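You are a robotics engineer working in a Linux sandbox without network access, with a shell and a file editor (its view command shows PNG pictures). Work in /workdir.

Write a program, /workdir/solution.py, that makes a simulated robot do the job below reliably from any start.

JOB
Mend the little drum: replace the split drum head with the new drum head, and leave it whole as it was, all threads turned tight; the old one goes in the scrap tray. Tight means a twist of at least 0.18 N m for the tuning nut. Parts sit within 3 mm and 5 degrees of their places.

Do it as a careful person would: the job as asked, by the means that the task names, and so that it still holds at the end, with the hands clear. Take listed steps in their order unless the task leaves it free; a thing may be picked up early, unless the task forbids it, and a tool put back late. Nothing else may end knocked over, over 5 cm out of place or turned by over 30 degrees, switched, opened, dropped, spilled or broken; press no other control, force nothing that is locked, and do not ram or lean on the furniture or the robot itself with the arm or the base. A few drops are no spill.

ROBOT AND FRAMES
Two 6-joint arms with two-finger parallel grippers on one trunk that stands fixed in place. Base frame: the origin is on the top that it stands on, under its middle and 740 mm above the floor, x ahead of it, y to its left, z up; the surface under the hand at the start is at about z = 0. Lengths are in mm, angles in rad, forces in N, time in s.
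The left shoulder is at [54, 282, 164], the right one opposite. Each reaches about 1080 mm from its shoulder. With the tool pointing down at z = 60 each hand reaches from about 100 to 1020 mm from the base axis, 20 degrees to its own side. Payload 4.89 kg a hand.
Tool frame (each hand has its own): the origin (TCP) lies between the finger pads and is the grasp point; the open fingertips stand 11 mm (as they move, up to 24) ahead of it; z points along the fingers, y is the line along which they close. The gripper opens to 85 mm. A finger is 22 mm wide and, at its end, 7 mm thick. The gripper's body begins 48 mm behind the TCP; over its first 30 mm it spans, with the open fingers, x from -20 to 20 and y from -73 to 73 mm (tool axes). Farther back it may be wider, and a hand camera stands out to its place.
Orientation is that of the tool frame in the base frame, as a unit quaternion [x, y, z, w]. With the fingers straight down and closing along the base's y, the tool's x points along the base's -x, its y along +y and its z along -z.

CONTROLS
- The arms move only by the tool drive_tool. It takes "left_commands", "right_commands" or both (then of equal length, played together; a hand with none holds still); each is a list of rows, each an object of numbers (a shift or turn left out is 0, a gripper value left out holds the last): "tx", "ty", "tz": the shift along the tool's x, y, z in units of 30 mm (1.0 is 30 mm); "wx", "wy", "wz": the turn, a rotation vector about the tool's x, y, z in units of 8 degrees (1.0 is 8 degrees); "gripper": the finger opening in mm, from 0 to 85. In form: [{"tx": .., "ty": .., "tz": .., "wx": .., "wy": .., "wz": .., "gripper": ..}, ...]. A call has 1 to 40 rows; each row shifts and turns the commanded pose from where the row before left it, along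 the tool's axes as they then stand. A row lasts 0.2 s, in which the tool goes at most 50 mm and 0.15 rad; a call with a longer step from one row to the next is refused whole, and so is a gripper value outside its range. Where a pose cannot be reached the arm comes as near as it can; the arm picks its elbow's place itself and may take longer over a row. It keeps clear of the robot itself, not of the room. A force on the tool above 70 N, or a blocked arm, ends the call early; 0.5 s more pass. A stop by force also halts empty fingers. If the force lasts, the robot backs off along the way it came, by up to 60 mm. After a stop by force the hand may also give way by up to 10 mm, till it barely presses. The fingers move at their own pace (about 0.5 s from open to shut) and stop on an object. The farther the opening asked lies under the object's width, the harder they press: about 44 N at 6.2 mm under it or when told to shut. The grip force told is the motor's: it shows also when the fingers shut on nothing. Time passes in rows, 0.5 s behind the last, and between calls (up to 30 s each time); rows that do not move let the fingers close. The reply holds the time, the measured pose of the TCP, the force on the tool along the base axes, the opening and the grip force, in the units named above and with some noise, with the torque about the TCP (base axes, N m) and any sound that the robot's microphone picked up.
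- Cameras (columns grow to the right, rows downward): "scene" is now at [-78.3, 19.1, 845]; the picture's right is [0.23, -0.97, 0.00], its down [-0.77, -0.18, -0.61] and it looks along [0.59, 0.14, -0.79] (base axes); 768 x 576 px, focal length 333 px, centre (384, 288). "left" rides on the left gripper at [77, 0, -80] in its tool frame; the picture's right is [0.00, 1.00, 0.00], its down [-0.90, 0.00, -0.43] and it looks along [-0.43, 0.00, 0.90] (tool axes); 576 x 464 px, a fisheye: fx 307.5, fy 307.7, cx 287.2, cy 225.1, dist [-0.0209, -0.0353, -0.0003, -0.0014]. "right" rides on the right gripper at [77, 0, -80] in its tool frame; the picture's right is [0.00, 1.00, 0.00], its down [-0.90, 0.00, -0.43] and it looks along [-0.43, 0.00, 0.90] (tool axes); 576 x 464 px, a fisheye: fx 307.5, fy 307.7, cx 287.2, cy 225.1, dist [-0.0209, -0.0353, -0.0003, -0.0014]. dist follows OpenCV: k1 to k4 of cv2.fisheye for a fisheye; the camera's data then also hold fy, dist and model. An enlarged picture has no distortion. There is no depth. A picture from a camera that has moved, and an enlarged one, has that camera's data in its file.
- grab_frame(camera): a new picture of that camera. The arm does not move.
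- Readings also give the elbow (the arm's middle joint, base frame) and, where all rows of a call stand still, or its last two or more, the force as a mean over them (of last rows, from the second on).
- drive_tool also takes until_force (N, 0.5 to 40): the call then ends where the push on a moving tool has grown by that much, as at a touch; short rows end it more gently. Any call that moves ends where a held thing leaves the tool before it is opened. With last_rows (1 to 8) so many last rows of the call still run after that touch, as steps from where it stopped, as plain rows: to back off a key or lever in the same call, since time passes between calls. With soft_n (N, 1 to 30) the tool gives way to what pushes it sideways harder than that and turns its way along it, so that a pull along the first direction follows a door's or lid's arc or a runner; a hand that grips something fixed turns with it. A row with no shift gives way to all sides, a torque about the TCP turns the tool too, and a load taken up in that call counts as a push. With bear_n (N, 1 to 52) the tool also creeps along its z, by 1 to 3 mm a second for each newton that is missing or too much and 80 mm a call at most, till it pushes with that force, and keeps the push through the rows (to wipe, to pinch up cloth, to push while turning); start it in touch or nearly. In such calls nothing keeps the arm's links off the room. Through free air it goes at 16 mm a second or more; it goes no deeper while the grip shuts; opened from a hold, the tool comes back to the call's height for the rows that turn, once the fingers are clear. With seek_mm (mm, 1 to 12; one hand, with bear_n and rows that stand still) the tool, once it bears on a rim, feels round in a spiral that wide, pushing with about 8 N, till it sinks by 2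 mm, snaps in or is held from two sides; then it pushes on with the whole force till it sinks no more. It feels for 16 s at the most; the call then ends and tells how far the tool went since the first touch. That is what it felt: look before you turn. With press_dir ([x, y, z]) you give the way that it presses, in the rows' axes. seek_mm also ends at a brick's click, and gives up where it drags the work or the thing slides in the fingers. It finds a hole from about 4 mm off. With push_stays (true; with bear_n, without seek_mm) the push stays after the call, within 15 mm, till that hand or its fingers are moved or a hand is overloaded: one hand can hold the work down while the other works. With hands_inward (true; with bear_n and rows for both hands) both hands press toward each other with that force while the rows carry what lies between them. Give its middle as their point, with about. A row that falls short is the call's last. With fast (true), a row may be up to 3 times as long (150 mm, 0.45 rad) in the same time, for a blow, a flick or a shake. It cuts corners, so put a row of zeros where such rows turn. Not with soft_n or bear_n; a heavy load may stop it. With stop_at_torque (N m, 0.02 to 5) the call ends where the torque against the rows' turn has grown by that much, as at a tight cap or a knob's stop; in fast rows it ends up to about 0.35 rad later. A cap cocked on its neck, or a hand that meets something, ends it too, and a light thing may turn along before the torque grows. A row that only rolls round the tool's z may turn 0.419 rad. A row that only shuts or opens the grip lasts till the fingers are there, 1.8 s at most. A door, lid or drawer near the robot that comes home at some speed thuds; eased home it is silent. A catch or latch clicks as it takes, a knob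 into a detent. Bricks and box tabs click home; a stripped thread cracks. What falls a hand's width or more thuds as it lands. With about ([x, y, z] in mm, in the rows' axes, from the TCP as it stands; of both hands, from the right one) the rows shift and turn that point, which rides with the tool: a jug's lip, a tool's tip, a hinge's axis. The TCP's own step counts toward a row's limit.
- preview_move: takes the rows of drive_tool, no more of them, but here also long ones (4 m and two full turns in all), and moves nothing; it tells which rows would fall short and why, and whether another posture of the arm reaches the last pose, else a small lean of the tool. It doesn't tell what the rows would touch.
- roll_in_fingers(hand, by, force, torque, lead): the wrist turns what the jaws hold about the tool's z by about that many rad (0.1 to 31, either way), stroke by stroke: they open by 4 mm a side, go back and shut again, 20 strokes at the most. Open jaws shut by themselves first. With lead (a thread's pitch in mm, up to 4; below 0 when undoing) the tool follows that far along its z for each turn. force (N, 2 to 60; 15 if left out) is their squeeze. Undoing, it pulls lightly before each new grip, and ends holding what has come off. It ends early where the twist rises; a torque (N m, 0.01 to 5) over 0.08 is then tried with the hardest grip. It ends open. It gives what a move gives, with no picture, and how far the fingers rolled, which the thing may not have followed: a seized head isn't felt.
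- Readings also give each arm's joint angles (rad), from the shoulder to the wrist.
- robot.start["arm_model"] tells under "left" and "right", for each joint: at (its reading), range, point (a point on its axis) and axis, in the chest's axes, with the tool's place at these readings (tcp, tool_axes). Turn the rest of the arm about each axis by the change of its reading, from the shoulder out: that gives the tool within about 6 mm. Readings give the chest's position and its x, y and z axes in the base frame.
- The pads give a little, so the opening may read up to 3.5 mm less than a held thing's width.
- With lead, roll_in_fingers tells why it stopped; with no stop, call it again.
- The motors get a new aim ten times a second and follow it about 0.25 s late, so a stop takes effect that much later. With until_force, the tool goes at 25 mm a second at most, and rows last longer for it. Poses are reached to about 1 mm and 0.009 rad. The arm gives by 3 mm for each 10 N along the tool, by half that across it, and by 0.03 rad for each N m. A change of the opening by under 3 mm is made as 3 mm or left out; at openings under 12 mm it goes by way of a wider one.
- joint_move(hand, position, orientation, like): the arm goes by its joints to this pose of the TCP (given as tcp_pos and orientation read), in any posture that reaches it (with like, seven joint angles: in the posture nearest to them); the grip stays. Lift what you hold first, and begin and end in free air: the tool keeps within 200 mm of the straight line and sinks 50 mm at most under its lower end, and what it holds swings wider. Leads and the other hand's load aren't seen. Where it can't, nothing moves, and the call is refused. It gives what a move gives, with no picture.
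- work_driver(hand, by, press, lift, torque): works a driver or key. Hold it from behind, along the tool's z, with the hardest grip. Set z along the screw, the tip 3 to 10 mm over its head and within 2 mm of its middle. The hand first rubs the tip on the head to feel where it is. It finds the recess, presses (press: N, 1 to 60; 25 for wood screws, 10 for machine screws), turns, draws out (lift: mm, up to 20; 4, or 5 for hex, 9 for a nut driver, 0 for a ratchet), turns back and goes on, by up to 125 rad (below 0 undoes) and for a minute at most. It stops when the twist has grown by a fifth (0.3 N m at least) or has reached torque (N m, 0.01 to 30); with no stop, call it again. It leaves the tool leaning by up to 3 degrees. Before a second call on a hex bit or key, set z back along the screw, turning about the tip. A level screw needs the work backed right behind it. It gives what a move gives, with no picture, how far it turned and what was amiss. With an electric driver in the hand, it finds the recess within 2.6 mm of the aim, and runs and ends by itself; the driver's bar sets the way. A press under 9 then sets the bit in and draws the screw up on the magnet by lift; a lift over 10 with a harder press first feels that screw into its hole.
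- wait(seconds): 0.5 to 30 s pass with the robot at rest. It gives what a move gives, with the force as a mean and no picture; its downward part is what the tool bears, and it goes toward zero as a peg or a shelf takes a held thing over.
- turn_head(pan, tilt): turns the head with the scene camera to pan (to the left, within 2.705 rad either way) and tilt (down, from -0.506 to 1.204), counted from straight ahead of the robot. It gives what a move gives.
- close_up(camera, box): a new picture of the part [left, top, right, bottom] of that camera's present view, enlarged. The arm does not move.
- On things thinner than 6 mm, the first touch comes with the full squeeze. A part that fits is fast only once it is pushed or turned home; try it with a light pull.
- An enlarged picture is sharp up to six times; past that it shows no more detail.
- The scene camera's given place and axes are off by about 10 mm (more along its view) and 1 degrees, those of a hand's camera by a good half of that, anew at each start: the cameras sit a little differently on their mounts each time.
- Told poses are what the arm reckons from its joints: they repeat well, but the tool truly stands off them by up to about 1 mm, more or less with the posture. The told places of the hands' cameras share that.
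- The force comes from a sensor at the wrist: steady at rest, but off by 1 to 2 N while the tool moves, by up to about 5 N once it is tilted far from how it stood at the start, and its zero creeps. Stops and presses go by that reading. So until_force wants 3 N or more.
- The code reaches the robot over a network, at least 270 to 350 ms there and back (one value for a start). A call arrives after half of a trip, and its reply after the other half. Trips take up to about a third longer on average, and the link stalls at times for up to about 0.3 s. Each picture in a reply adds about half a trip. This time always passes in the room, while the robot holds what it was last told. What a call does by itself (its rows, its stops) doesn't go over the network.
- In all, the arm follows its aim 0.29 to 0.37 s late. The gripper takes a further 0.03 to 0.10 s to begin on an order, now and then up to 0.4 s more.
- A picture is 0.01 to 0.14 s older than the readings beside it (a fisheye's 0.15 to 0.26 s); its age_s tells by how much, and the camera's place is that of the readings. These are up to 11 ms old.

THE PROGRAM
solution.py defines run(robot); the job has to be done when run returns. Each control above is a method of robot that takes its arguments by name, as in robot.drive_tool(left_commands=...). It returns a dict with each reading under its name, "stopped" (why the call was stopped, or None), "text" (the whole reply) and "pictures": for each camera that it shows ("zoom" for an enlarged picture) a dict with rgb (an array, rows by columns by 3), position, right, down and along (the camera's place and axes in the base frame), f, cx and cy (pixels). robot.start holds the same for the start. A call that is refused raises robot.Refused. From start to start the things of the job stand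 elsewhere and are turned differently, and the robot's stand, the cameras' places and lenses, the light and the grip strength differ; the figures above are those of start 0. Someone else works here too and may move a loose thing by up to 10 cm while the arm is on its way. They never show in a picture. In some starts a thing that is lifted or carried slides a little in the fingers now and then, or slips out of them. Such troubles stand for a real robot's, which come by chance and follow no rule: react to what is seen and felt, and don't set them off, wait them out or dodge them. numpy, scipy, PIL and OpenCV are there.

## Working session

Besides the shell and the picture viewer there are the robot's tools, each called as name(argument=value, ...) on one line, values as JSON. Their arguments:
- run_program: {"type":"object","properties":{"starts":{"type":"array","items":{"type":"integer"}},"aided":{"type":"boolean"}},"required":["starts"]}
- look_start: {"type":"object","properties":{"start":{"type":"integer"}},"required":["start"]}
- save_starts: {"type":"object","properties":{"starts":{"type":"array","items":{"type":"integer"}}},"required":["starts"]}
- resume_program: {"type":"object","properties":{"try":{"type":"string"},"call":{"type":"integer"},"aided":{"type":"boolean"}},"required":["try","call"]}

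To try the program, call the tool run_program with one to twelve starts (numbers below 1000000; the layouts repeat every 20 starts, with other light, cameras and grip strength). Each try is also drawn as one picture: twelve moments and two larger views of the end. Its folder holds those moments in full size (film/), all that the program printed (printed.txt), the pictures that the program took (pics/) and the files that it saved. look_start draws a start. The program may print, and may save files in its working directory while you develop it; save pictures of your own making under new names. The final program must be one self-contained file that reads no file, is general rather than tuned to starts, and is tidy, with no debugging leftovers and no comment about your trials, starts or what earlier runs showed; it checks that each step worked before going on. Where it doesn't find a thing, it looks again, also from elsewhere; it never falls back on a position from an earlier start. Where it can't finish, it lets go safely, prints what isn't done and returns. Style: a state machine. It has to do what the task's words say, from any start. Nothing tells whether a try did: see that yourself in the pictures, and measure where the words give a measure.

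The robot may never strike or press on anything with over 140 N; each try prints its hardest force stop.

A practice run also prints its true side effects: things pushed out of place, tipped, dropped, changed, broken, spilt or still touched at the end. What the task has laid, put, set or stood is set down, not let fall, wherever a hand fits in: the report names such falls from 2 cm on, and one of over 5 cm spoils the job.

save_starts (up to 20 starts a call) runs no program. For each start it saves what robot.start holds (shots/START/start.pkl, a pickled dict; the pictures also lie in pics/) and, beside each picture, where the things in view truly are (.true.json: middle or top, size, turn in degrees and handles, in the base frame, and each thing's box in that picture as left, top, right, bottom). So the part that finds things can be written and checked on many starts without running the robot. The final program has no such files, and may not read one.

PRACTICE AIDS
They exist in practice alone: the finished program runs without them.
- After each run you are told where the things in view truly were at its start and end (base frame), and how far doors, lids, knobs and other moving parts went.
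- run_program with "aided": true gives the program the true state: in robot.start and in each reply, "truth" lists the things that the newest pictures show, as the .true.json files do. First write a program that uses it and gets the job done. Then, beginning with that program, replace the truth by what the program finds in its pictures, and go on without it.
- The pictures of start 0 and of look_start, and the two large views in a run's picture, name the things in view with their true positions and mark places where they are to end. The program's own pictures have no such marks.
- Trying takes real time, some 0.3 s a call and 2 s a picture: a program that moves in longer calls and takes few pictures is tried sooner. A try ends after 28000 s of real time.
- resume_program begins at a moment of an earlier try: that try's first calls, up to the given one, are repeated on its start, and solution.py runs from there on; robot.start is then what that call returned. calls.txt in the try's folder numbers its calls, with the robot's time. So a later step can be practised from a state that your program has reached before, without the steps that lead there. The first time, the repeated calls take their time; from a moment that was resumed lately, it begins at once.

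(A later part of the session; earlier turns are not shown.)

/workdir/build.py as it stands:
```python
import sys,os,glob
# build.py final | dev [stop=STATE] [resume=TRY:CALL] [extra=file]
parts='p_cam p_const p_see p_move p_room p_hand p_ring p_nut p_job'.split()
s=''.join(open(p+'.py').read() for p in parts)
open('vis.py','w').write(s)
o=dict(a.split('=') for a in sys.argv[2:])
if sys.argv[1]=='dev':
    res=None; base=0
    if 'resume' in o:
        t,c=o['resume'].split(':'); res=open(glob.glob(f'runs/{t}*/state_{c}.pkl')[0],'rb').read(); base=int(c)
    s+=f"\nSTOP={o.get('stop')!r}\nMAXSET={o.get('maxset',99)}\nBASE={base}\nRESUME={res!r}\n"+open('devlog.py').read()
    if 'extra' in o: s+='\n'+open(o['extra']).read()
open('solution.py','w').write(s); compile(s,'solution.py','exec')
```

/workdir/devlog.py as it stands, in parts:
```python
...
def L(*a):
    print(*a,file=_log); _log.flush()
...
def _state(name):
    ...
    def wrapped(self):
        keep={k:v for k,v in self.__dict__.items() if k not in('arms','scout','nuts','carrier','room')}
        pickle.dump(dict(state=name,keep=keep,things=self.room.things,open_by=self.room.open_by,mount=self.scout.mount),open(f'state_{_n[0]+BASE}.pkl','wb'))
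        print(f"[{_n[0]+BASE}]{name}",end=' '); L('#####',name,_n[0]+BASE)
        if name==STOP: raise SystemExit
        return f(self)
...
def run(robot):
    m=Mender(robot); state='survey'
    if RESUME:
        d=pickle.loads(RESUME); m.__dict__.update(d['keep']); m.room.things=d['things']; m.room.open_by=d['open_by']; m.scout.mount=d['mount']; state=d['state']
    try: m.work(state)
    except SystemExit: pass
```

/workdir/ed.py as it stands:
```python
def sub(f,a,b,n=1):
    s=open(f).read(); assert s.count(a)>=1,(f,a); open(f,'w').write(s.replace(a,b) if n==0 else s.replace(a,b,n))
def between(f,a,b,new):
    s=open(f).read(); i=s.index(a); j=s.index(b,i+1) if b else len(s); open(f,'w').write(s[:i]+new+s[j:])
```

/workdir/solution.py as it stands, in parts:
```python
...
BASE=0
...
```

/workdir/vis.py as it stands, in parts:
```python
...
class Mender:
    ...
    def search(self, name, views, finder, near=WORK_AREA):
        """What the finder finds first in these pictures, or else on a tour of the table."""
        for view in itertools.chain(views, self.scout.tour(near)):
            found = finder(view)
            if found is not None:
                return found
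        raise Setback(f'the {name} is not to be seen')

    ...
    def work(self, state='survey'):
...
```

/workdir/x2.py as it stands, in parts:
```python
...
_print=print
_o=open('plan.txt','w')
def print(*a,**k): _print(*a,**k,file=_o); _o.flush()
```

```bash
cd /workdir && cat p_job.py
```

```text
# ---------------------------------------------------------------- the job

class Mender:
    """The job as a state machine. Each state looks before it acts, checks what it did, and gives the next state."""

    STEPS = {'survey': 'finding the drum, the new head and the tray',
             'nuts_off': 'taking the tuning nuts off',
             'hoop_off': 'taking the hoop off',
             'old_head_out': 'putting the split head in the scrap tray',
             'new_head_on': 'putting the new head on',
             'hoop_on': 'putting the hoop back',
             'nuts_on': 'putting the tuning nuts back',
             'tighten': 'tightening the tuning nuts',
             'inspect': 'checking the finished drum'}

    def __init__(self, robot):
        self.arms, self.room = Arms(robot), Room()
        self.scout = Scout(self.arms, self.room)
        self.nuts, self.carrier = NutHand(self.scout), Carrier(self.arms, self.room)
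        self.drum = self.new_head = self.tray = self.hoop = None
        self.loose, self.mounted, self.stray = [], [], None

    # ---- what is known

    def note_drum(self, middle, angle):
        """Notes the drum's pose, keeping the studs' numbers as they were."""
        known = 0.0 if self.drum is None else self.drum[2]
        self.drum = np.array([middle[0], middle[1], known + wrap(angle - known, THIRD)])
        self.room.things['drum'] = [post(middle, 89, 117)] + [post(stud, 15, 128) for stud in self.studs()]

    def note_hoop(self, middle, angle):
        self.hoop = np.array([middle[0], middle[1], angle])
        self.room.things['hoop'] = [post(middle, 89, 21)] + [post(ear, 14, 4) for ear in stud_places(self.hoop, 0)]

    def note_new_head(self, middle):
        self.new_head = middle[:2]
        self.room.things['new head'] = [post(middle, 88, 45)]

    def note_tray(self, tray):
        self.tray = tray
        self.room.things['tray'] = [post(tray, TRAY_HALF + 2, TRAY_TOP, corner=12, yaw=tray[2])]

    def note_nuts(self, places):
        self.loose = list(places)
        self.room.things['nuts'] = [post(place, 15, 29) for place in places]

    def studs(self):
        return stud_places(self.drum, NUT_TOP)

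    def drum_stations(self, z, leeway=(0.0,)):
        """The ways for two hands to stand at the drum between its studs."""
        return [station for more in leeway
                for station in self.stations(self.drum, z, [self.drum[2] + math.pi / 2 + k * THIRD + more for k in range(3)])]

    @staticmethod
    def stations(xy, z, directions):
        """Stations at a place, those with the hands most nearly side by side first."""
        asides = sorted((wrap(direction - math.pi / 2, math.pi) for direction in directions), key=abs)
        return [np.array([xy[0], xy[1], z, math.pi / 2 + aside]) for aside in asides if abs(aside) < 1.3]

    def hoop_stations(self):
        """Stations at which the hoop can lie on the table, the roomiest near the drum first."""
        places = self.room.places(15.0)
        reaches = [base_distance(places, [hand]) for hand in HANDS]
        places = places[(np.min(reaches, 0) > 310) & (np.max(reaches, 0) < 940)]
        room = self.room.gap(places, ['hoop']) - HOOP.radius
        places, room = places[room > 8], room[room > 8]
        rated = []
        for aside in (0.0, 0.35, -0.35, 0.7, -0.7):
            ears = [(STUD_CIRCLE + 5) * heading(aside + k * math.pi / 3) for k in range(6)]
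            fingers = [118 * heading(aside + side * math.pi / 2 + more) for side in (-1, 1) for more in (-0.2, 0.2)]
            spare = np.minimum(room, self.room.gap(places[:, None] + (ears + fingers), ['hoop']).min(1) - 10)
            worth = np.minimum(spare, 35) - 0.03 * np.linalg.norm(places[:, :2] - self.drum[:2], axis=1) - 10 * abs(aside)
            rated += [(value, np.append(place, math.pi / 2 + aside)) for value, place, gap in zip(worth, places, spare) if gap > 2]
        chosen = []
        for _, station in sorted(rated, key=lambda pair: -pair[0]):
            if len(chosen) < 14 and all(np.linalg.norm((station - other) * (1, 1, 1, 100)) > 40 for other in chosen):
                chosen.append(station)
        return chosen

    def hoop_moves(self):
        return itertools.product(self.drum_stations(HOOP_SEAT), self.hoop_stations())

    def nut_places(self, near, apart=70.0):
        """Free places for a nut, the roomiest near this place first."""
        places = self.room.places()
        reach = base_distance(places, ['left'])
        places = places[(reach > 350) & (reach < 680) & (np.linalg.norm(places, axis=1) > 260)]
        room = np.minimum(self.room.gap(places, ['nuts']), 140)
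        for other in self.loose:
            room[np.linalg.norm(places[:, :2] - other, axis=1) < apart] = 0
        worth = room - 0.08 * np.linalg.norm(places[:, :2] - near[:2], axis=1)
        chosen = []
        for k in np.argsort(-worth):
            if room[k] > 35 and len(chosen) < 12 and all(np.linalg.norm(places[k] - other) > 45 for other in chosen):
                chosen.append(places[k])
        return chosen

    # ---- looking

    def rest(self, hands=HANDS):
        raised = {hand: self.arms.pose(hand) + lift(max(215 - self.arms.pose(hand)[2], 0)) for hand in HANDS}
        self.arms.follow([raised, {**raised, **{hand: pose(RESTS[hand]) for hand in hands}}])

    def scene(self):
        return View(self.arms.do('grab_frame', camera='scene')['pictures']['scene'])

    def search(self, name, views, finder, near=WORK_AREA):
        """What the finder finds first in these pictures, or else on a tour of the table."""
        for view in itertools.chain(views, self.scout.tour(near)):
            found = finder(view)
            if found is not None:
                return found
        raise Setback(f'the {name} is not to be seen')

    def see_hoop_on_drum(self, **stance):
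        """Looks at the drum with its hoop on; gives the hoop's height over its seat, the ears' places, and the nuts'."""
        top = HOOP_SEAT + HOOP_HEIGHT
        middle, _, view = self.scout.locate('drum', self.drum, top, HOOP_EDGE, **stance)
        nuts = [nut for nut in find_nuts(view, middle, NUT_TOP, 125.0)
                if abs(np.linalg.norm((nut - middle)[:2]) - STUD_CIRCLE) < 7]
        ears = [at(middle, NUT_TOP) + STUD_CIRCLE * heading(angle)
                for angle, shown in bar_angles(view, middle, HOOP_SEAT + EAR_THICKNESS, EARS) if shown > 0.4]
        marks = nuts + [ear for ear in ears if all(np.linalg.norm(ear - nut) > 60 for nut in nuts)]
        if len(marks) < 2:
            raise Setback('the studs are not to be seen')
        self.note_drum(middle, np.angle(sum(complex(*(mark - middle)[:2]) ** 3 for mark in marks)) / 3)

        def by_stud(places):
            return {k: place for k, stud in enumerate(self.studs()) for place in places if np.linalg.norm(place - stud) < 8}

        return middle[2] - top, {**dict(enumerate(self.studs())), **by_stud(marks)}, by_stud(nuts)

    def see_bare_drum(self, z, edge):
        """Looks at the drum without its hoop; gives how much higher than z this edge lies, and the picture."""
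        middle, angle, view = self.scout.locate('drum', self.drum, z, edge, (LUG_TOP, LUGS))
        self.note_drum(middle, angle)
        return middle[2] - z, view

    def see_tray(self):
        """Looks at the tray; tells whether the split head lies in it."""
        view = self.scout.look(at(self.tray, TRAY_TOP), 190.0, height=340.0)
        self.note_tray(self.search('tray', [view], find_tray, self.tray))
        head = find_skin(view, 'split head', TRAY_FLOOR + HEAD_HEIGHT)
        return head is not None and np.linalg.norm(head[:2] - self.tray[:2]) < 35

    def floor_under(self, place):
        """Height and name of what a nut at this place rests on."""
        if np.linalg.norm(place[:2] - self.drum[:2]) < 80:
            return HEAD_SEAT + HEAD_HEIGHT, ['drum', 'nuts']
        if beside(self.room.things['tray'][0], place) < -8:
            return TRAY_FLOOR, ['tray', 'nuts']
        return 0.0, ['nuts']

    def find_loose_nut(self, near, others):
        """A nut that is on no stud and none of `others`, as near to this place as may be: its barrel's end and axis."""
        tried = list(others)
        views = itertools.chain([self.scout.look(at(near, 14), 150.0)], self.scout.tour(near))
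        for view in views:
            for level in (0.0, HEAD_SEAT + HEAD_HEIGHT):
                for spot in brass_spots(view, near, level + 14, 520.0):
                    floor = self.floor_under(spot)[0]
                    seen = view.on_plane(view.project(spot), NUT_TOP - 8)
                    if (abs(floor - level) > 20 or self.room.unknown_by(spot) < -25 or base_distance(spot) < 110
                            or np.linalg.norm(self.studs() - seen, axis=1).min() < 25
                            or any(np.linalg.norm(spot[:2] - place) < 22 for place in tried)):
                        continue
                    tried.append(spot[:2])
                    close = self.scout.look(at(spot, floor + 14), 45.0, height=175.0, ahead=5.0)
                    found = nut_pose(close, at(spot, floor + 14), floor)
                    if found:
                        return found
        raise Setback('a tuning nut is not to be found')

    def fetch_nut(self, near):
        """Finds a nut that is not one of those noted as standing about, rights it if need be, and takes it."""
        for _ in range(6):
            end, axis = self.find_loose_nut(near, self.loose)
            self.stray = near = (end + axis * NUT_BARREL)[:2]
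            handled = self.floor_under(near)[1]
            if axis[2] > 0.9:
                self.nuts.pick(end, axis, handled)
                return
            self.stray = near = self.nuts.tip_over(end, axis, handled, self.nut_places(near, 90.0))
        raise Setback('a tuning nut does not stay upright')

    def park_nut(self):
        self.note_nuts(self.loose + [self.nuts.set_down(self.nut_places(self.drum))])
        self.stray = None

    # ---- the states

    def survey(self):
        self.rest()
        scene = self.scene()
        drum = self.search('drum', [scene], lambda view: find_skin(view, 'split head', HEAD_SEAT + HEAD_HEIGHT))
        drum, frames = self.scout.calibrate(drum)
        self.note_drum(drum, drum[2])
        for stand in ((430.0, -200.0), (350.0, 380.0), (520.0, 380.0)):
            self.scout.hover(at(stand, 0), height=460.0, ahead=CAMERA_BACK)
            frames.append(self.scout.frame())
        views = frames[:3:-1] + frames[:4] + [scene]
        self.note_new_head(self.search('new head', views, lambda view: find_skin(view, 'new head', BLOCK_SEAT + HEAD_HEIGHT)))
        self.note_tray(self.search('tray', views, find_tray))
        self.room.map_table(frames)
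        self.rest()
        _, _, going = self.carrier.plan(HOOP, self.hoop_moves(), ['drum', 'hoop'], 3.0)
        self.note_hoop(going[-1], going[-1][3] - math.pi / 2)
        return 'nuts_off'

    def nuts_off(self):
        if self.stray is not None:
            self.fetch_nut(self.stray)
            self.park_nut()
        _, _, nuts = self.see_hoop_on_drum()
        if not nuts:
            if len(self.loose) < 3:
                raise Setback('a tuning nut is unaccounted for')
            return 'hoop_off'
        stud = nuts[min(nuts)]
        self.nuts.unscrew(stud)
        self.stray = stud[:2]
        self.park_nut()
        return 'nuts_off'

    def carry(self, ring, pairs, handled, snug, least=0.0):
        self.rest()
        cradle, coming, going = self.carrier.plan(ring, pairs, handled, least)
        self.carrier.take(cradle, coming)
        self.carrier.convey(going[:-1])
        self.carrier.lower(going[-1], snug)
        self.carrier.release()
        self.rest(['right'])
        return coming[-1], going[-1]

    def hoop_off(self):
        self.see_hoop_on_drum()
        source, target = self.carry(HOOP, self.hoop_moves(), ['drum', 'hoop'], False)
        self.note_hoop(target, self.drum[2] + target[3] - source[3])
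        return 'old_head_out'

    def old_head_out(self):
        if self.see_tray():
            return 'new_head_on'
        self.see_bare_drum(HEAD_SEAT + HEAD_WALL, HEAD_EDGE)
        corners = [self.tray[2] + corner + aside for aside in LEEWAY for corner in (math.pi / 4, -math.pi / 4)]
        targets = [station for corner in corners for station in self.stations(self.tray, TRAY_FLOOR, [corner])]
        self.carry(OLD_HEAD, itertools.product(self.drum_stations(HEAD_SEAT, LEEWAY), targets), ['drum', 'tray'], False)
        return 'old_head_out'

    def new_head_on(self):
        self.see_bare_drum(SHELL_TOP, SHELL_EDGE)
        middle, _, _ = self.scout.locate('new head', self.new_head, BLOCK_SEAT + HEAD_WALL, HEAD_EDGE)
        self.note_new_head(middle)
        sources = self.stations(middle, BLOCK_SEAT, math.pi / 2 + np.linspace(-0.8, 0.8, 9))
        self.carry(NEW_HEAD, itertools.product(sources, self.drum_stations(HEAD_SEAT, LEEWAY)), ['drum', 'new head'], True)
        self.room.things['new head'] = [post(middle, 52, 43)]
        return 'hoop_on'

    def hoop_on(self):
        high, _ = self.see_bare_drum(HEAD_SEAT + HEAD_WALL, HEAD_EDGE)
        if abs(high) > 3.5:
            raise Setback('the new head does not sit on the shell')
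        middle, angle, _ = self.scout.locate('hoop', self.hoop, HOOP_HEIGHT, HOOP_EDGE, (EAR_THICKNESS, EARS))
        self.note_hoop(middle, angle)
        sources = self.stations(middle, 0.0, [angle + math.pi / 2 + k * THIRD for k in range(3)])
        pairs = [(source, target) for source in sources for target in self.drum_stations(HOOP_SEAT)
                 if abs(wrap(angle + target[3] - source[3] - self.drum[2], THIRD)) < 0.1]
        self.carry(HOOP, pairs, ['drum', 'hoop'], True, -4.0)
        del self.room.things['hoop']
        return 'nuts_on'

    def nuts_on(self):
        if self.stray is None:
            self.stray = self.loose[-1]
            self.note_nuts(self.loose[:-1])
        self.fetch_nut(self.stray)
        high, studs, nuts = self.see_hoop_on_drum(ahead=58.0, opening=None)
        free = [k for k in studs if k not in nuts and k not in self.mounted]
        self.stray = studs[free[0]][:2]
        turned = self.nuts.start_on(studs[free[0]])
        self.mounted.append(free[0])
        self.stray = None
        self.nuts.run_down(studs[free[0]], RUN_DOWN - turned)
        self.nuts.leave()
        return 'nuts_on' if len(self.mounted) < 3 else 'tighten'

    def tighten(self):
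        settled = 0
        for _ in range(8):
            _, studs, _ = self.see_hoop_on_drum()
            for k in range(3):
                twist, turned = self.nuts.tighten(studs[k])
                settled = (settled + 1 if turned < 0.8 else 1) if twist >= TIGHT else 0
                if settled == 3:
                    return 'inspect'
        raise Setback('the nuts do not all come tight')

    def inspect(self):
        high, _, nuts = self.see_hoop_on_drum()
        if len(nuts) < 3 or abs(high) > 3:
            raise Setback('the hoop or a nut is not in its place')
        if not self.see_tray():
            raise Setback('the split head is not in the tray')
        return 'done'

    # ---- the machine

    def let_go(self):
        """Sets down whatever the hands hold and takes them out of the way."""
        self.carrier.put_back()
        if self.nuts.carrying and self.nuts.has_nut():
            try:
                self.stray = self.nuts.set_down(self.nut_places(self.drum))
            except Setback:
                pass
        if self.arms.pose('left')[2] < 200:
            self.nuts.leave()
        self.nuts.carrying = False
        self.rest()

    def work(self, state='survey'):
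        setbacks = Counter()
        while state != 'done':
            try:
                state = getattr(self, state)()
            except Setback as setback:
                print(f'Setback while {self.STEPS[state]}: {setback}.')
                self.let_go()
                setbacks[state] += 1
                if setbacks[state] > 5:
                    steps = list(self.STEPS)
                    print('Not done: ' + '; '.join(self.STEPS[step] for step in steps[steps.index(state):]) + '.')
                    return
        self.rest()
        print('The drum has its new head, its nuts are tight, and the split head is in the scrap tray.')


def run(robot):
    Mender(robot).work()
```

```bash
cd /workdir && python3 - <<'E'
from ed import *
sub('devlog.py',"""    try: m.work(state)
    except SystemExit: pass""","""    try: m.work(state)
    except SystemExit: pass
    except Exception: L(traceback.format_exc()); print('CRASH',traceback.format_exc().splitlines()[-1])""")
sub('devlog.py','''        print(f"[{_n[0]+BASE}]{name}",end=' '); L(''','''        L(''')
sub('x2.py',"def print(*a,**k): _print(*a,**k,file=_o); _o.flush()","def print(*a,**k):\n    k.setdefault('file',_o); _print(*a,**k); _o.flush()")
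E
python3 build.py dev maxset=3; ls runs | tail -8; cat layouts.py | head -30
```

```text
019_start19
019_start3
019_start4
019_start5
019_start6
019_start7
019_start8
019_start9
import json,glob,numpy as np,pickle
def truth(s):
    out={}
    for c in ('scene','left','right'):
        for t in json.load(open(f'shots/{s}/pics/000_{c}.true.json'))['things']:
            k=t['name']
            if k=='tuning nut': out.setdefault(k,{})[tuple(t['centre'])]=t
            else: out[k]=t
    return out
if __name__=='__main__':
  for s in range(20):
    t=truth(s); st=pickle.load(open(f'shots/{s}/start.pkl','rb'))
    d=t['split drum head']; L=t['drum leaflet']; a=np.radians(L['yaw']+90); n=np.array([np.cos(a),np.sin(a)])
    c=np.array(d['centre'][:2]); front=(np.array(L['centre'][:2])-c)@n-L['size'][1]/2
    g=lambda k:[int(v) for v in t[k]['centre'][:2]] if k in t else None
    print(s,'drum',g('split drum head'),int(d['yaw']+90),'new',g('new drum head'),'tray',g('scrap tray'),'leaf',g('drum leaflet'),int(L['yaw']+90),'gap',int(front),'box',g('stock box'),[ (k,g(k)) for k in t if 'sleeve' in k or 'pencil' in k],'L',[int(v) for v in st['left_tcp_pos']],'R',[int(v) for v in st['right_tcp_pos']])
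```

run_program(starts=[11,2,7], aided=true)

```text
start 11: the program ran to its end; ended at 2109 s after 1279 calls; force stops 0; side effects: dr nut0 is still touched; picture: runs/020_start11/film.png
truly, at the start (base frame, mm): drum shell middle [184.0, 60.0, 58.0], turned -102.0 degrees; new drum head middle [323.0, 338.0, 37.0], turned -173.0 degrees; drum hoop middle [185.0, 60.0, 106.0], turned -102.0 degrees; tuning nut middle [275.0, 41.0, 113.0], turned -102.0 degrees; tuning nut middle [139.0, 162.0, 113.0], turned -102.0 degrees; tuning nut middle [102.0, -16.0, 113.0], turned -102.0 degrees; split drum head middle [172.0, 63.0, 95.0], turned -102.0 degrees; scrap top [400.0, -230.0, 4.0], turned -90.0 degrees; scrap tray middle [400.0, -230.0, 15.0], turned -90.0 degrees; drum leaflet middle [674.0, 125.0, 133.0], turned -99.0 degrees; single sleeve middle [688.0, -452.0, 10.0], turned -89.0 degrees; single sleeve middle [693.0, -447.0, 6.0], turned -89.0 degrees; single sleeve middle [693.0, -454.0, 2.0], turned -93.0 degrees
truly, at the end (base frame, mm): drum shell middle [185.0, 32.0, 58.0], turned -118.0 degrees; new drum head middle [173.0, 38.0, 95.0], turned 169.0 degrees; drum hoop middle [186.0, 32.0, 106.0], turned -118.0 degrees; tuning nut middle [85.0, -18.0, 113.0], turned -52.0 degrees; tuning nut middle [170.0, 143.0, 113.0], turned -96.0 degrees; tuning nut middle [266.0, -11.0, 113.0], turned -131.0 degrees; split drum head middle [401.0, -231.0, 11.0], turned -135.0 degrees; scrap top [400.0, -231.0, 4.0], turned -90.0 degrees; scrap tray middle [400.0, -231.0, 15.0], turned -90.0 degrees
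Setback while tightening the tuning nuts: the fingers find no nut to tighten.
Setback while tightening the tuning nuts: the fingers met something on their way to the nut.
Setback while tightening the tuning nuts: the fingers find no nut to tighten.

start 2: the program ran to its end; ended at 120 s after 87 calls; force stops 0; side effects: none; picture: runs/020_start2/film.png
truly, at the start (base frame, mm): drum shell middle [410.0, 26.0, 58.0], turned -111.0 degrees; new drum head middle [384.0, 277.0, 37.0], turned 169.0 degrees; drum hoop middle [411.0, 26.0, 106.0], turned -111.0 degrees; tuning nut middle [496.0, -8.0, 113.0], turned -111.0 degrees; tuning nut middle [383.0, 134.0, 113.0], turned -111.0 degrees; tuning nut middle [316.0, -35.0, 113.0], turned -111.0 degrees; split drum head middle [398.0, 30.0, 95.0], turned -111.0 degrees; scrap top [350.0, -280.0, 4.0], turned -90.0 degrees; drum leaflet middle [665.0, -30.0, 133.0], turned -92.0 degrees; stock box middle [710.0, 400.0, 28.0], turned -89.0 degrees; scrap tray middle [350.0, -280.0, 15.0], turned -90.0 degrees
truly, at the end (base frame, mm): drum shell middle [410.0, 26.0, 58.0], turned -111.0 degrees; new drum head middle [384.0, 277.0, 37.0], turned 169.0 degrees; drum hoop middle [411.0, 26.0, 106.0], turned -111.0 degrees; tuning nut middle [496.0, -8.0, 113.0], turned -111.0 degrees; tuning nut middle [383.0, 134.0, 113.0], turned -111.0 degrees; tuning nut middle [316.0, -35.0, 113.0], turned -111.0 degrees; split drum head middle [398.0, 30.0, 95.0], turned -111.0 degrees; scrap top [350.0, -280.0, 4.0], turned -90.0 degrees; single sleeve middle [638.0, -501.0, 10.0], turned -89.0 degrees; single sleeve middle [643.0, -497.0, 6.0], turned -89.0 degrees; single sleeve middle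 [644.0, -504.0, 2.0], turned -93.0 degrees
Setback while finding the drum, the new head and the tray: the hands find no way to carry the hoop.
Setback while finding the drum, the new head and the tray: the hands find no way to carry the hoop.
Setback while finding the drum, the new head and the tray: the hands find no way to carry the hoop.

start 7: the program ran to its end; ended at 6884 s after 4777 calls; force stops 0; side effects: dr nut1 is still touched; picture: runs/020_start7/film.png
truly, at the start (base frame, mm): drum shell middle [218.0, 57.0, 58.0], turned -114.0 degrees; new drum head middle [432.0, 346.0, 37.0], turned 174.0 degrees; drum hoop middle [219.0, 57.0, 106.0], turned -114.0 degrees; tuning nut middle [303.0, 19.0, 113.0], turned -114.0 degrees; tuning nut middle [196.0, 167.0, 113.0], turned -114.0 degrees; tuning nut middle [122.0, 1.0, 113.0], turned -114.0 degrees; split drum head middle [207.0, 62.0, 95.0], turned -114.0 degrees; scrap top [400.0, -230.0, 4.0], turned -90.0 degrees; drum leaflet middle [678.0, 118.0, 133.0], turned -96.0 degrees; scrap tray middle [400.0, -230.0, 15.0], turned -90.0 degrees; stock box middle [760.0, 450.0, 28.0], turned -89.0 degrees
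truly, at the end (base frame, mm): drum shell middle [370.0, 75.0, 58.0], turned 155.0 degrees; new drum head middle [375.0, 86.0, 95.0], turned 58.0 degrees; drum hoop middle [369.0, 73.0, 106.0], turned 154.0 degrees; tuning nut middle [315.0, 173.0, 113.0], turned 171.0 degrees; tuning nut middle [480.0, 95.0, 113.0], turned -131.0 degrees; tuning nut middle [330.0, -9.0, 113.0], turned -124.0 degrees; split drum head middle [402.0, -232.0, 11.0], turned -135.0 degrees; scrap top [400.0, -231.0, 4.0], turned -90.0 degrees; drum leaflet middle [678.0, 118.0, 133.0], turned -96.0 degrees; round block middle [432.0, 346.0, 21.0], turned 174.0 degrees; scrap tray middle [400.0, -231.0, 15.0], turned -90.0 degrees
Setback while tightening the tuning nuts: the nuts do not all come tight.
Setback while tightening the tuning nuts: the nuts do not all come tight.
Setback while tightening the tuning nuts: the fingers met something on their way to the nut.
```

```bash
cd /workdir && grep -n '#####\|!!!!!\|= tighten\|= start_on' runs/020_start11/log.txt | cut -c1-140 | head -70; echo; grep -c unreachable runs/020_start2/log.txt; tail -25 runs/020_start2/log.txt | cut -c1-200
```

```text
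2:##### survey 1
26:##### nuts_off 31
76:##### nuts_off 66
131:##### nuts_off 102
184:##### nuts_off 137
191:##### hoop_off 143
238:##### old_head_out 173
294:##### old_head_out 210
298:##### new_head_on 213
359:##### hoop_on 253
419:##### nuts_on 292
446:   = start_on 5.75
476:##### nuts_on 330
508:   = start_on 5.76
540:##### nuts_on 370
573:   = start_on 5.76
604:##### tighten 411
620:   = tighten [0.0, np.float64(5.06)]
632:   = tighten [0.0, np.float64(5.06)]
646:   = tighten [0.0, np.float64(5.06)]
758:   = tighten [np.float64(-0.52), np.float64(5.81)]
851:   = tighten [np.float64(-0.01), np.float64(5.86)]
951:   = tighten [np.float64(-0.01), np.float64(5.77)]
1046:   = tighten [np.float64(-0.34), np.float64(5.83)]
1137:   = tighten [np.float64(-0.18), np.float64(5.85)]
1241:   = tighten [np.float64(-0.04), np.float64(5.8)]
1349:   = tighten [np.float64(-0.1), np.float64(5.81)]
1467:   = tighten [np.float64(-0.04), np.float64(5.82)]
1475:!!!!! setback the fingers find no nut to tighten
1479:##### tighten 989
1567:   = tighten [np.float64(0.0), np.float64(5.83)]
1674:   = tighten [np.float64(-0.27), np.float64(5.81)]
1679:!!!!! setback the fingers met something on their way to the nut
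1683:##### tighten 1134
1782:   = tighten [np.float64(-0.2), np.float64(5.8)]
1880:   = tighten [np.float64(0.02), np.float64(5.77)]
1889:!!!!! setback the fingers find no nut to tighten

0
59 t=81.9 _lg2>let_go>rest n=2 l [400.1  329.7  359.7   -0.01] F=[-0.2, 0.2, 0.1] M=[-0.02, -0.02, 0.01] w=85.0 | r [ 419.8 -559.9  359.6    0. ] F=[0.5, 0.1, 0.2] M=[0.0, 0.07, -0.02] w=85.0  
##### survey 59
60 t=83.3 survey>rest n=2 l [399.9 330.8 359.9   0. ] F=[-0.2, 0.0, 0.0] M=[-0.01, -0.03, 0.02] w=85.0 | r [ 419.8 -560.   359.6    0. ] F=[0.5, 0.0, 0.1] M=[0.02, 0.08, -0.02] w=85.0  
61 grab_frame 
63 t=87.1 look>hover>travel n=9 l [421.2  22.9 428.    0. ] F=[-0.4, 0.1, -0.2] M=[-0.02, -0.06, 0.01] w=85.0  
64 close_up 
65 grab_frame 
67 t=92.4 look>hover>travel n=13 l [401.3  68.  329.9   1.5] F=[-0.4, -0.1, -0.4] M=[0.02, -0.07, 0.02] w=85.0  
68 close_up 
69 grab_frame 
71 t=97.8 look>hover>travel n=13 l [458.4  30.8 247.2  -0. ] F=[-0.1, 0.1, -0.2] M=[-0.02, -0.01, 0.01] w=85.0  
72 close_up 
73 grab_frame 
75 t=103.0 look>hover>travel n=13 l [401.3  -6.4 330.3  -1.5] F=[0.0, 0.0, -0.5] M=[0.0, 0.0, 0.0] w=85.0  
76 close_up 
77 grab_frame 
   = calibrate [array([398.13,  30.6 ,  -0.38]), ['', '', '', '']]
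79 t=108.2 survey>hover>travel n=13 l [ 506.9  -199.5   379.7     0.01] F=[-0.3, 0.5, -0.3] M=[-0.08, -0.05, 0.01] w=85.0  
80 grab_frame 
82 t=113.3 survey>hover>travel n=15 l [429.4  380.6  380.3   -0.01] F=[-0.1, -0.5, -0.2] M=[0.07, -0.03, 0.01] w=85.0  
83 grab_frame 
85 t=116.5 survey>hover>travel n=6 l [597.2 379.6 380.5   0. ] F=[-0.3, 0.2, -0.2] M=[-0.03, -0.05, 0.01] w=85.0  
86 grab_frame 
87 t=119.8 survey>rest n=6 l [399.3 330.9 359.2  -0. ] F=[-0.1, -0.1, -0.5] M=[0.02, -0.03, 0.01] w=85.0 | r [ 420.1 -560.5  360.3   -0. ] F=[0.0, 0.0, 0.2] M=[0.01, 0.02, -0.02] w=85.0  
!!!!! setback the hands find no way to carry the hoop
```

```bash
cd /workdir && python3 lg.py 020_start11 292 330 | cut -c1-170; echo ...; python3 lg.py 020_start11 411 470 | cut -c1-170
```

```text
292 carry>rest c 293.1 -189.5 289.0 dz-147.6 d781.9 sq 1 0 side -0 -1 up -0.5 -0.3 Mo -0.16 Ms -0.09 0.00 
##### nuts_on 292
294 hover>travel l 437.3 561.3 216.9 -0.00 F -0.7 0.2 -0.4 M -0.02 -0.14 -0.01 w 85.1 
297 hover>travel l 410.2 559.3 108.6 0.01 F -0.2 -0.1 0.4 M 0.02 -0.05 0.01 w 85.1 
 = find_loose_nut [([400.64, 559.01, 0. ]), ([0., 0., 1.])]
300 come_down>travel l 400.7 558.9 66.4 -0.00 F -0.1 0.5 0.0 M -0.07 -0.04 0.00 w 45.9 
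301 pick>come_down l 401.0 559.4 43.1 0.00 F -0.3 0.3 0.5 M -0.03 -0.06 0.01 w 45.9 
302 pick>grip l 401.0 559.4 43.1 0.00 F -0.4 -0.4 0.3 M 0.06 -0.10 0.00 w 24.1 
 ~ tuningn[212,77,290]y-158t0
304 hover>travel l 212.5 77.0 318.9 0.00 F -0.1 0.5 -0.6 M -0.06 -0.02 -0.02 w 24.1 
 = locate [([155.55, 78.5 , 116.05]), 0.0, '']
 = see_hoop_on_drum [(0.05), {0: ([260.03, 68.05, 127. ]), 1: ([112.29, 174.17, 127. ]), 2: ([ 93.85, -6.46, 127. ])}, {}]
 = sweep [(-3.6), (2.16)]
 ~ tuningn[261,67,135]y-35t0
307 start_on>travel l 260.2 67.8 164.0 2.15 F -0.5 0.1 -0.7 M 0.00 -0.09 0.00 w 24.1 
 ~ tuningn[461,519,14]y-129t0 tuningn[261,67,134]y-34t0
308 start_on>settle l 260.2 67.8 163.6 2.17 F -0.3 0.4 -0.2 M -0.04 -0.07 0.00 w 24.1 
 ~ tuningn[261,67,130]y-34t0
309 start_on l 260.2 67.6 158.6 2.17 F -0.3 0.2 -0.8 M -0.01 -0.06 0.00 w 24.1 ST 5 (left hand): the force on the tool changed 
 ~ newdrum[155,76,95]y-167t0 tuningn[260,68,119]y-34t0
310 start_on l 259.7 68.3 148.0 2.17 F 0.5 0.3 0.3 M -0.06 0.01 0.00 w 24.1 ST 3 (left hand): it sank and bears again, or is
 ~ newdrum[155,77,95]y-167t0 tuningn[260,68,118]y-3t0
311 start_on l 259.7 68.7 147.3 -3.59 F -0.6 1.5 -0.1 M -0.05 -0.11 0.03 w 24.1 
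312 start_on>pulls_off l 259.7 68.7 147.3 -3.59 F -0.8 0.5 -0.2 M 0.01 -0.11 -0.01 w 24.1 ST 3 (left hand): the force on the tool changed 
313 start_on>pulls_off l 259.7 68.7 147.3 -3.59 F -0.4 0.2 -0.1 M 0.02 -0.09 0.00 w 24.1 
 = start_on 5.75
 = sweep [(-3.6), (2.16)]
314 run_down>regrip l 259.9 68.8 147.3 2.16 F -0.6 0.4 0.2 M -0.04 -0.10 -0.01 w 35.6 
315 run_down l 260.4 67.7 147.3 2.17 F -0.9 1.0 2.6 M -0.03 -0.12 -0.01 w 25.7 
 ~ drumhoo[169,76,106]y-95t0 tuningn[260,68,117]y28t0
316 run_down l 260.3 67.5 146.3 -3.60 F 1.9 2.0 2.5 M -0.11 -0.22 0.01 w 25.7 
 ~ splitdr[401,-231,11]y-135t0
317 run_down>regrip l 260.2 67.2 145.6 2.16 F -0.1 0.3 0.3 M -0.04 -0.05 0.00 w 34.6 
 ~ drumhoo[170,76,106]y-94t0 tuningn[519,460,14]y-82t0
318 run_down l 259.9 68.4 145.6 2.17 F -0.4 0.3 0.4 M -0.05 -0.06 -0.02 w 25.7 
 ~ tuningn[260,69,116]y58t0
319 run_down l 259.4 68.9 144.8 -3.59 F -0.1 1.3 -0.1 M 0.14 -0.08 0.02 w 25.7 
 ~ tuningn[461,519,14]y-129t0
320 run_down>regrip l 259.6 68.5 144.7 2.16 F -0.7 0.0 0.1 M 0.01 -0.13 -0.01 w 34.6 
 ~ tuningn[260,68,116]y57t0
321 run_down l 260.4 68.0 144.8 2.17 F 0.1 0.7 0.0 M -0.05 -0.10 0.00 w 24.1 
 ~ newdrum[156,77,95]y-167t0 tuningn[261,68,115]y87t0
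322 run_down l 260.6 68.0 144.0 -3.60 F 3.3 0.1 0.3 M -0.06 -0.09 0.01 w 24.1 
323 run_down>regrip l 260.5 68.2 144.3 2.16 F -0.7 0.4 -0.5 M -0.05 -0.13 -0.01 w 35.6 
 ~ tuningn[260,68,115]y87t0
324 run_down l 260.0 68.1 143.3 2.16 F 0.1 0.3 0.3 M -0.01 -0.09 0.00 w 25.7 
 ~ newdrum[155,76,95]y-167t0 drumhoo[170,76,106]y-95t0 tuningn[260,68,114]y118t0
325 run_down l 260.0 67.8 142.3 -3.59 F 0.2 1.2 0.0 M -0.09 0.02 0.01 w 25.7 
326 run_down>regrip l 260.0 67.8 142.1 0.61 F 0.1 0.6 0.2 M -0.07 -0.01 -0.01 w 34.6 
327 run_down l 259.8 67.5 143.4 0.61 F -0.1 0.0 -0.1 M -0.04 -0.07 -0.01 w 25.7 
 ~ tuningn[260,68,114]y-123t0
328 run_down l 260.2 67.8 142.9 -3.60 F -0.2 0.8 -0.4 M -0.10 -0.06 0.02 w 25.7 
 ~ splitdr[401,-231,11]y-135t0
329 leave>grip l 260.2 67.8 142.9 -3.60 F -0.4 0.5 -0.4 M -0.06 -0.08 0.00 w 45.9 
330 leave l 259.5 68.6 187.4 -3.60 F 0.2 0.6 -0.4 M -0.08 0.00 -0.01 w 45.9 
##### nuts_on 330
...
411 leave l 91.4 -3.3 187.5 -4.06 F -0.2 0.4 -0.9 M -0.06 -0.04 -0.02 w 45.9 
##### tighten 411
413 hover>travel l 193.5 80.1 318.0 0.01 F 0.4 0.1 -0.4 M -0.03 0.04 -0.02 w 85.1 
 = locate [([156.57, 80.6 , 116.14]), 0.0, '']
 = see_hoop_on_drum [(0.14), {0: ([260.12, 62.1 , 127. ]), 1: ([119.68, 178.69, 127. ]), 2: ([ 89.17, -1.34, 127. ])}, {0: ([260.12, 62.1 , 127. ]), 1: ([119.68, 178.69, 
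 = sweep [(-3.61), (2.15)]
416 come_down>travel l 260.3 62.2 165.8 2.15 F -0.4 -0.5 0.0 M 0.07 -0.08 0.01 w 40.3 
417 tighten>come_down l 260.3 62.2 141.8 2.15 F 0.2 0.3 -0.3 M -0.04 0.01 0.00 w 40.3 
 ~ newdrum[156,79,95]y-171t0 tuningn[91,-3,114]y-46t0 tuningn[260,64,114]y-125t0
418 tighten>grip l 261.0 62.4 142.2 2.15 F 3.3 0.6 -0.2 M -0.05 -0.06 -0.01 w 24.1 
 ~ newdrum[157,79,96]y-173t0 drumhoo[171,77,107]y-100t0 tuningn[90,-1,114]y-48t0 tuningn[121,178,114]y-71t0 tuningn[261,61,114]y-54t0
419 tighten l 262.1 61.1 142.2 -2.91 F 5.9 -1.3 -0.4 M -0.02 -0.20 0.03 w 24.1 
 ~ newdrum[157,79,95]y-173t0 drumhoo[171,77,106]y-100t0 tuningn[90,-1,114]y-47t0 tuningn[122,178,114]y-71t0 tuningn[261,61,113]y-55t0
420 leave>grip l 262.8 61.2 141.3 -2.92 F 0.1 0.6 -0.5 M -0.08 0.00 -0.01 w 46.5 
 ~ splitdr[401,-231,11]y-135t0
421 tighten>leave l 260.2 62.6 186.9 -2.92 F 0.2 0.1 -0.7 M -0.01 0.02 -0.01 w 46.5 
 = tighten [0.0, (5.06)]
 = sweep [(-3.64), (2.12)]
423 come_down>travel l 119.0 177.6 166.3 2.13 F 0.1 0.2 -0.4 M -0.02 -0.01 0.00 w 40.3 
424 come_down>settle l 119.9 178.9 166.3 2.13 F 0.1 -0.2 -0.4 M 0.03 -0.01 0.00 w 40.3 
425 come_down>settle l 119.8 178.9 166.3 2.12 F -0.2 -0.5 -0.5 M 0.06 -0.05 0.01 w 40.3 
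426 tighten>come_down l 119.4 177.9 141.1 2.12 F 0.1 0.3 -0.2 M -0.04 0.01 0.01 w 40.3 
 ~ newdrum[157,79,95]y-172t0 drumhoo[171,77,106]y-99t0 tuningn[90,-2,114]y-47t0 tuningn[120,177,114]y-72t0 tuningn[261,62,113]y-54t0
427 tighten>grip l 119.6 178.2 141.5 2.12 F 0.4 1.6 1.0 M 0.01 -0.22 0.01 w 25.1 
 ~ newdrum[156,80,95]y-172t0 drumhoo[170,78,106]y-99t0 tuningn[119,178,113]y-10t0 tuningn[260,63,113]y-54t0
428 tighten l 119.1 177.7 140.7 -2.94 F -0.9 2.0 1.9 M -0.24 -0.05 0.16 w 24.1 
429 leave>grip l 119.1 177.6 141.1 -2.94 F 0.3 0.7 -0.2 M -0.10 0.03 -0.01 w 46.5 
430 tighten>leave l 119.0 177.5 185.9 -2.94 F 0.0 0.3 -0.8 M -0.04 -0.02 -0.01 w 46.5 
 = tighten [0.0, (5.06)]
 = sweep [(-4.06), (1.7)]
432 come_down>travel l 89.2 -1.0 165.9 1.70 F -0.6 0.2 -0.3 M -0.03 -0.11 0.01 w 40.3 
433 come_down>settle l 89.1 -0.9 165.8 1.71 F -0.1 0.2 -0.4 M -0.04 -0.04 0.01 w 40.3 
434 come_down>settle l 89.2 -2.0 166.1 1.71 F -0.1 0.1 -0.5 M -0.03 -0.04 0.01 w 40.3 
435 tighten>come_down l 89.3 -1.2 142.4 1.70 F -0.2 0.1 -0.2 M -0.01 -0.05 0.00 w 40.3 
 ~ tuningn[260,62,113]y-54t0
436 tighten>grip l 89.5 -1.0 142.7 1.70 F 0.8 1.1 1.2 M -0.02 -0.11 0.01 w 25.7 
 ~ tuningn[89,-1,113]y23t0
437 tighten l 88.7 -1.0 142.1 -3.36 F -0.5 1.8 1.0 M -0.22 0.02 0.10 w 25.7 
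 ~ tuningn[89,-1,113]y22t0
438 leave>grip l 88.7 -1.0 142.1 -3.36 F -0.2 0.2 0.0 M -0.03 -0.06 -0.01 w 46.5 
 ~ splitdr[401,-231,11]y-135t0
439 tighten>leave l 88.4 -0.9 187.3 -3.36 F -0.1 -0.1 -0.9 M 0.01 -0.03 -0.01 w 46.5 
 = tighten [0.0, (5.06)]
441 hover>travel l 193.6 80.5 320.4 -0.00 F -0.2 0.4 -0.4 M -0.07 -0.05 -0.01 w 85.1 
 = locate [([156.08, 80.57, 115.95]), 0.0, '']
 = see_hoop_on_drum [(-0.05), {0: ([258.59, 59.32, 127. ]), 1: ([122.05, 179.46, 127. ]), 2: ([ 86.43, 0.97, 127. ])}, {0: ([258.59, 59.32, 127. ]), 1: ([122.05, 179.46, 
 = sweep [(-3.62), (2.14)]
444 come_down>travel l 259.1 59.7 166.5 2.14 F 0.4 -0.2 -0.1 M 0.03 0.03 0.01 w 39.9 
445 come_down>settle l 258.4 59.8 165.4 2.14 F -0.1 0.1 -0.7 M -0.02 -0.04 0.01 w 39.9 
446 come_down>settle l 258.3 59.6 166.3 2.14 F 0.0 -0.1 -0.7 M 0.02 -0.02 0.00 w 39.9 
447 tighten>come_down l 258.9 58.8 141.7 2.14 F -0.9 0.2 -0.4 M -0.04 -0.17 0.00 w 39.9 
 ~ newdrum[155,79,95]y-173t0 drumhoo[169,77,106]y-100t0 tuningn[88,-1,113]y22t0 tuningn[259,61,113]y-55t0
448 tighten>grip l 259.8 58.7 142.2 2.14 F 3.2 1.0 0.1 M -0.17 0.04 0.08 w 26.1 
 ~ tuningn[259,61,113]y-49t0
449 tighten l 259.3 59.2 142.2 2.11 F 1.2 1.3 -0.5 M -0.17 0.11 -0.18 w 25.7 ST 2 (left hand): the torque grew by the amount 
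 ~ tuningn[259,61,113]y-48t0
450 tighten l 259.2 59.1 142.0 2.02 F -0.3 -0.4 -0.8 M 0.03 -0.16 -0.18 w 24.8 
451 tighten l 259.1 59.0 142.0 1.93 F -0.5 0.1 -0.5 M -0.06 -0.01 0.18 w 24.1 
 ~ tuningn[259,61,113]y-53t0
452 tighten l 259.0 58.9 142.0 1.83 F -0.5 -1.5 -0.5 M 0.13 -0.01 0.26 w 24.1 
 ~ tuningn[119,178,113]y-10t0 tuningn[259,61,113]y-58t0
453 tighten l 258.9 58.8 142.0 1.73 F -4.1 -1.1 0.4 M 0.01 0.07 0.37 w 24.1 
 ~ tuningn[259,61,113]y-62t0
454 tighten l 258.8 58.6 141.9 1.64 F -4.3 -0.5 -0.6 M -0.14 -0.02 0.45 w 24.1 
 ~ tuningn[259,61,113]y-67t0
455 tighten l 258.4 58.5 142.0 1.54 F -4.2 -1.7 0.0 M 0.06 0.14 0.52 w 24.4 
 ~ tuningn[259,61,113]y-72t0
456 tighten l 258.2 58.5 142.0 1.44 F -4.4 -0.9 0.1 M -0.02 0.05 0.63 w 24.4 
 ~ newdrum[155,80,95]y-173t0 drumhoo[169,78,106]y-101t0 tuningn[87,1,113]y21t0 tuningn[121,179,113]y-11t0 tuningn[259,60,113]y-74t0 splitdr[401,-231,11]y-135t0
457 tighten l 258.2 58.4 141.9 1.34 F -3.6 -0.5 0.1 M -0.07 0.11 0.55 w 24.8 
 ~ newdrum[155,80,95]y-174t0 tuningn[259,60,113]y-75t0
458 tighten l 258.2 58.6 141.9 1.23 F -3.7 0.1 0.4 M -0.01 0.08 0.48 w 25.7 
459 tighten l 258.1 58.9 141.8 1.13 F -3.6 0.3 -0.2 M -0.06 0.01 0.39 w 26.1 
460 tighten l 258.3 59.6 141.7 1.03 F -2.9 0.8 0.4 M -0.01 0.05 0.31 w 26.1 
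 ~ tuningn[259,60,113]y-76t0
461 tighten l 258.2 59.7 141.8 0.92 F -3.0 -0.2 -0.6 M 0.05 -0.03 0.18 w 25.7 
462 tighten l 257.9 59.4 141.7 0.82 F -7.0 0.2 0.6 M -0.07 0.13 0.04 w 25.1 
463 tighten l 258.7 60.1 141.7 0.72 F -3.4 3.5 -0.6 M 0.02 -0.03 -0.09 w 24.4 
 ~ newdrum[156,80,95]y-174t0 drumhoo[170,78,106]y-101t0 tuningn[122,179,113]y-12t0
464 tighten l 259.2 59.6 141.7 0.63 F -3.1 1.9 0.4 M 0.00 -0.01 0.35 w 24.1 
 ~ newdrum[156,80,95]y-175t0 drumhoo[170,78,106]y-102t0 tuningn[86,2,113]y20t0 tuningn[124,180,113]y-12t0 tuningn[259,59,113]y-77t0
465 tighten l 259.3 58.5 141.6 0.54 F 0.4 -2.7 -0.5 M -0.01 -0.05 0.59 w 24.8 
 ~ tuningn[85,2,113]y20t0 tuningn[124,180,113]y-13t0 tuningn[259,58,113]y-78t0
466 tighten l 259.5 58.3 141.8 0.44 F 1.2 -3.0 -0.8 M -0.13 -0.08 0.51 w 25.1 
 ~ tuningn[259,58,113]y-79t0 splitdr[401,-231,11]y-135t0
467 tighten l 260.4 58.3 141.6 0.34 F 2.8 -3.6 -0.5 M -0.08 -0.02 0.46 w 25.7 
 ~ newdrum[155,80,95]y-175t0 drumhoo[169,78,106]y-102t0 tuningn[85,3,113]y20t0
468 tighten l 260.3 58.4 142.1 0.23 F 2.7 -3.4 -0.5 M -0.06 -0.07 0.33 w 26.1 
 ~ newdrum[156,80,95]y-175t0
469 tighten l 259.7 58.1 141.8 0.13 F 0.9 -4.0 -0.6 M -0.06 -0.13 0.25 w 26.1 
 ~ drumhoo[170,78,106]y-102t0
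470 tighten l 260.0 58.3 141.9 0.02 F 3.2 -3.4 -0.1 M 0.02 -0.08 0.11 w 25.7 
 ~ tuningn[86,3,113]y20t0 tuningn[259,59,113]y-79t0
```

```bash
cd /workdir && python3 - <<'E'
import re
for run in ('020_start11','020_start7'):
    last=None;pend=None;n=0;out=[]
    for l in open(f'runs/{run}/log.txt'):
        m=re.search(r'drumhoo\[(-?\d+),(-?\d+),(10\d)\]y(-?\d+)',l)
        if m: pend=tuple(map(int,m.groups()))
        m=re.match(r'(\d+) (?:t=\S+ )?(\S+)',l)
        if m:
            n=int(m.group(1))
            if n>420: break
            if pend and (last is None or abs(pend[0]-last[0])+abs(pend[1]-last[1])>2 or abs(pend[3]-last[3])>1): out.append(f"{n}:{m.group(2).split('>')[-1]}{pend[:2]+pend[3:]}".replace(' ','')); last=pend
            pend=None
    print(run,' '.join(out))
E
python3 lg.py 020_start11 31 66 | grep -v '~' | cut -c1-150
```

```text
020_start11 1:grab_frame(185,60,-102) 76:unscrew(185,60,-104) 111:unscrew(176,63,-99) 113:unscrew(170,68,-95) 115:unscrew(169,74,-93) 287:shift(168,76,-94) 355:run_down(170,77,-96) 399:run_down(170,79,-98) 419:tighten(171,77,-100)
020_start7 1:grab_frame(219,57,-114) 311:start_on(226,60,-116) 317:run_down(225,57,-114) 319:run_down(224,55,-116) 320:run_down(231,67,-123) 323:run_down(241,80,-133) 326:run_down(238,82,-133) 355:start_on(238,82,-135)
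33 hover>travel l 207.8 64.0 320.2 0.00 F 0.3 -0.1 -0.2 M 0.02 0.05 -0.01 w 85.1 
 = locate [([171.67, 63.01, 115.94]), 0.0, '']
 = see_hoop_on_drum [(-0.06), {0: ([273.64, 38.49, 127. ]), 1: ([141.7 , 163.57, 127. ]), 2: ([ 99.54, -13.48, 127. ])}, {0: ([273.64, 38.49, 127. ]),
 = sweep [(-3.63), (2.13)]
36 come_down>travel l 273.6 37.6 165.9 -3.63 F 0.4 -0.1 0.0 M 0.00 0.04 0.01 w 40.3 
37 come_down>settle l 273.4 38.4 165.4 -3.63 F -0.5 0.1 0.0 M -0.01 -0.07 0.01 w 40.3 
38 unscrew>come_down l 273.6 38.5 141.3 -3.63 F -0.1 0.0 0.0 M 0.00 -0.03 0.00 w 40.3 
39 unscrew>grip l 274.3 38.8 141.7 -3.63 F 3.1 0.3 -0.4 M 0.03 -0.06 -0.06 w 24.8 
40 unscrew l 274.4 39.1 142.1 2.13 F 0.1 0.0 0.3 M 0.00 -0.04 -0.03 w 25.7 
41 unscrew>regrip l 274.0 38.9 141.8 -3.63 F 0.2 0.3 -0.6 M -0.05 0.02 0.00 w 34.6 
42 unscrew l 274.1 38.7 143.9 2.12 F 3.8 0.3 -0.2 M -0.05 -0.02 -0.04 w 24.1 
43 unscrew>regrip l 273.3 38.6 143.4 -3.62 F 0.4 0.0 0.0 M 0.00 0.04 -0.01 w 35.6 
44 unscrew l 273.8 39.1 144.6 2.13 F -0.5 3.0 0.4 M 0.02 -0.07 -0.03 w 25.7 
45 unscrew>regrip l 273.6 38.2 144.0 -3.63 F 0.1 0.0 0.0 M 0.00 0.01 0.00 w 34.6 
46 unscrew l 273.8 39.1 145.8 2.13 F -0.7 3.8 0.8 M -0.01 -0.01 -0.03 w 25.7 
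47 unscrew>regrip l 273.5 39.1 145.3 -3.63 F 0.4 -0.2 -0.2 M 0.03 0.05 -0.01 w 34.6 
48 unscrew l 274.0 38.6 146.3 2.13 F -0.1 0.0 -0.1 M -0.01 -0.02 -0.04 w 24.1 
49 unscrew>regrip l 274.0 37.7 146.3 -3.63 F 0.1 -0.2 -0.5 M 0.03 0.00 0.00 w 35.6 
50 unscrew l 273.9 39.6 147.3 2.14 F 3.1 -0.2 -0.1 M 0.05 -0.07 -0.03 w 25.7 
51 unscrew>regrip l 273.3 38.9 146.7 -3.63 F -0.2 0.2 -0.6 M -0.04 -0.04 -0.01 w 34.6 
52 unscrew l 274.1 38.4 148.3 2.13 F -0.1 0.7 -0.1 M -0.10 -0.01 -0.01 w 25.7 
53 unscrew>pulls_off l 273.9 38.7 164.5 2.13 F -0.3 0.4 -1.5 M -0.04 -0.06 -0.02 w 25.7 
54 unreachable {'left': ([ 160. , -220. , 42.5, 0. ])}
55 unreachable {'left': ([ 160. , -220. , 42.5, 0. ])}
56 unreachable {'left': ([ 160. , -220. , 42.5 , -1.57])}
57 unreachable {'left': ([ 160. , -220. , 42.5 , -1.57])}
58 unreachable {'left': ([ 160. , -220. , 42.5 , 1.57])}
59 unreachable {'left': ([ 160. , -220. , 42.5 , 1.57])}
60 unreachable {'left': ([ 160. , -220. , 42.5 , 3.14])}
61 unreachable {'left': ([ 160. , -220. , 42.5 , 3.14])}
63 put>travel l 518.5 461.0 56.9 -0.00 F -0.4 -0.3 -1.0 M 0.04 -0.05 0.01 w 25.7 
64 set_down>put l 519.7 460.1 43.4 -0.00 F 0.0 0.4 0.7 M -0.04 -0.11 -0.01 w 25.7 ST 7 (left hand): the force on the tool changed 
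65 leave>grip l 519.6 460.1 43.4 0.00 F 0.1 0.1 -0.1 M -0.02 0.01 -0.01 w 45.5 
66 put>leave l 520.0 459.3 88.3 -0.00 F -0.4 0.4 -0.2 M -0.07 -0.06 -0.02 w 45.9 
##### nuts_off 66
```

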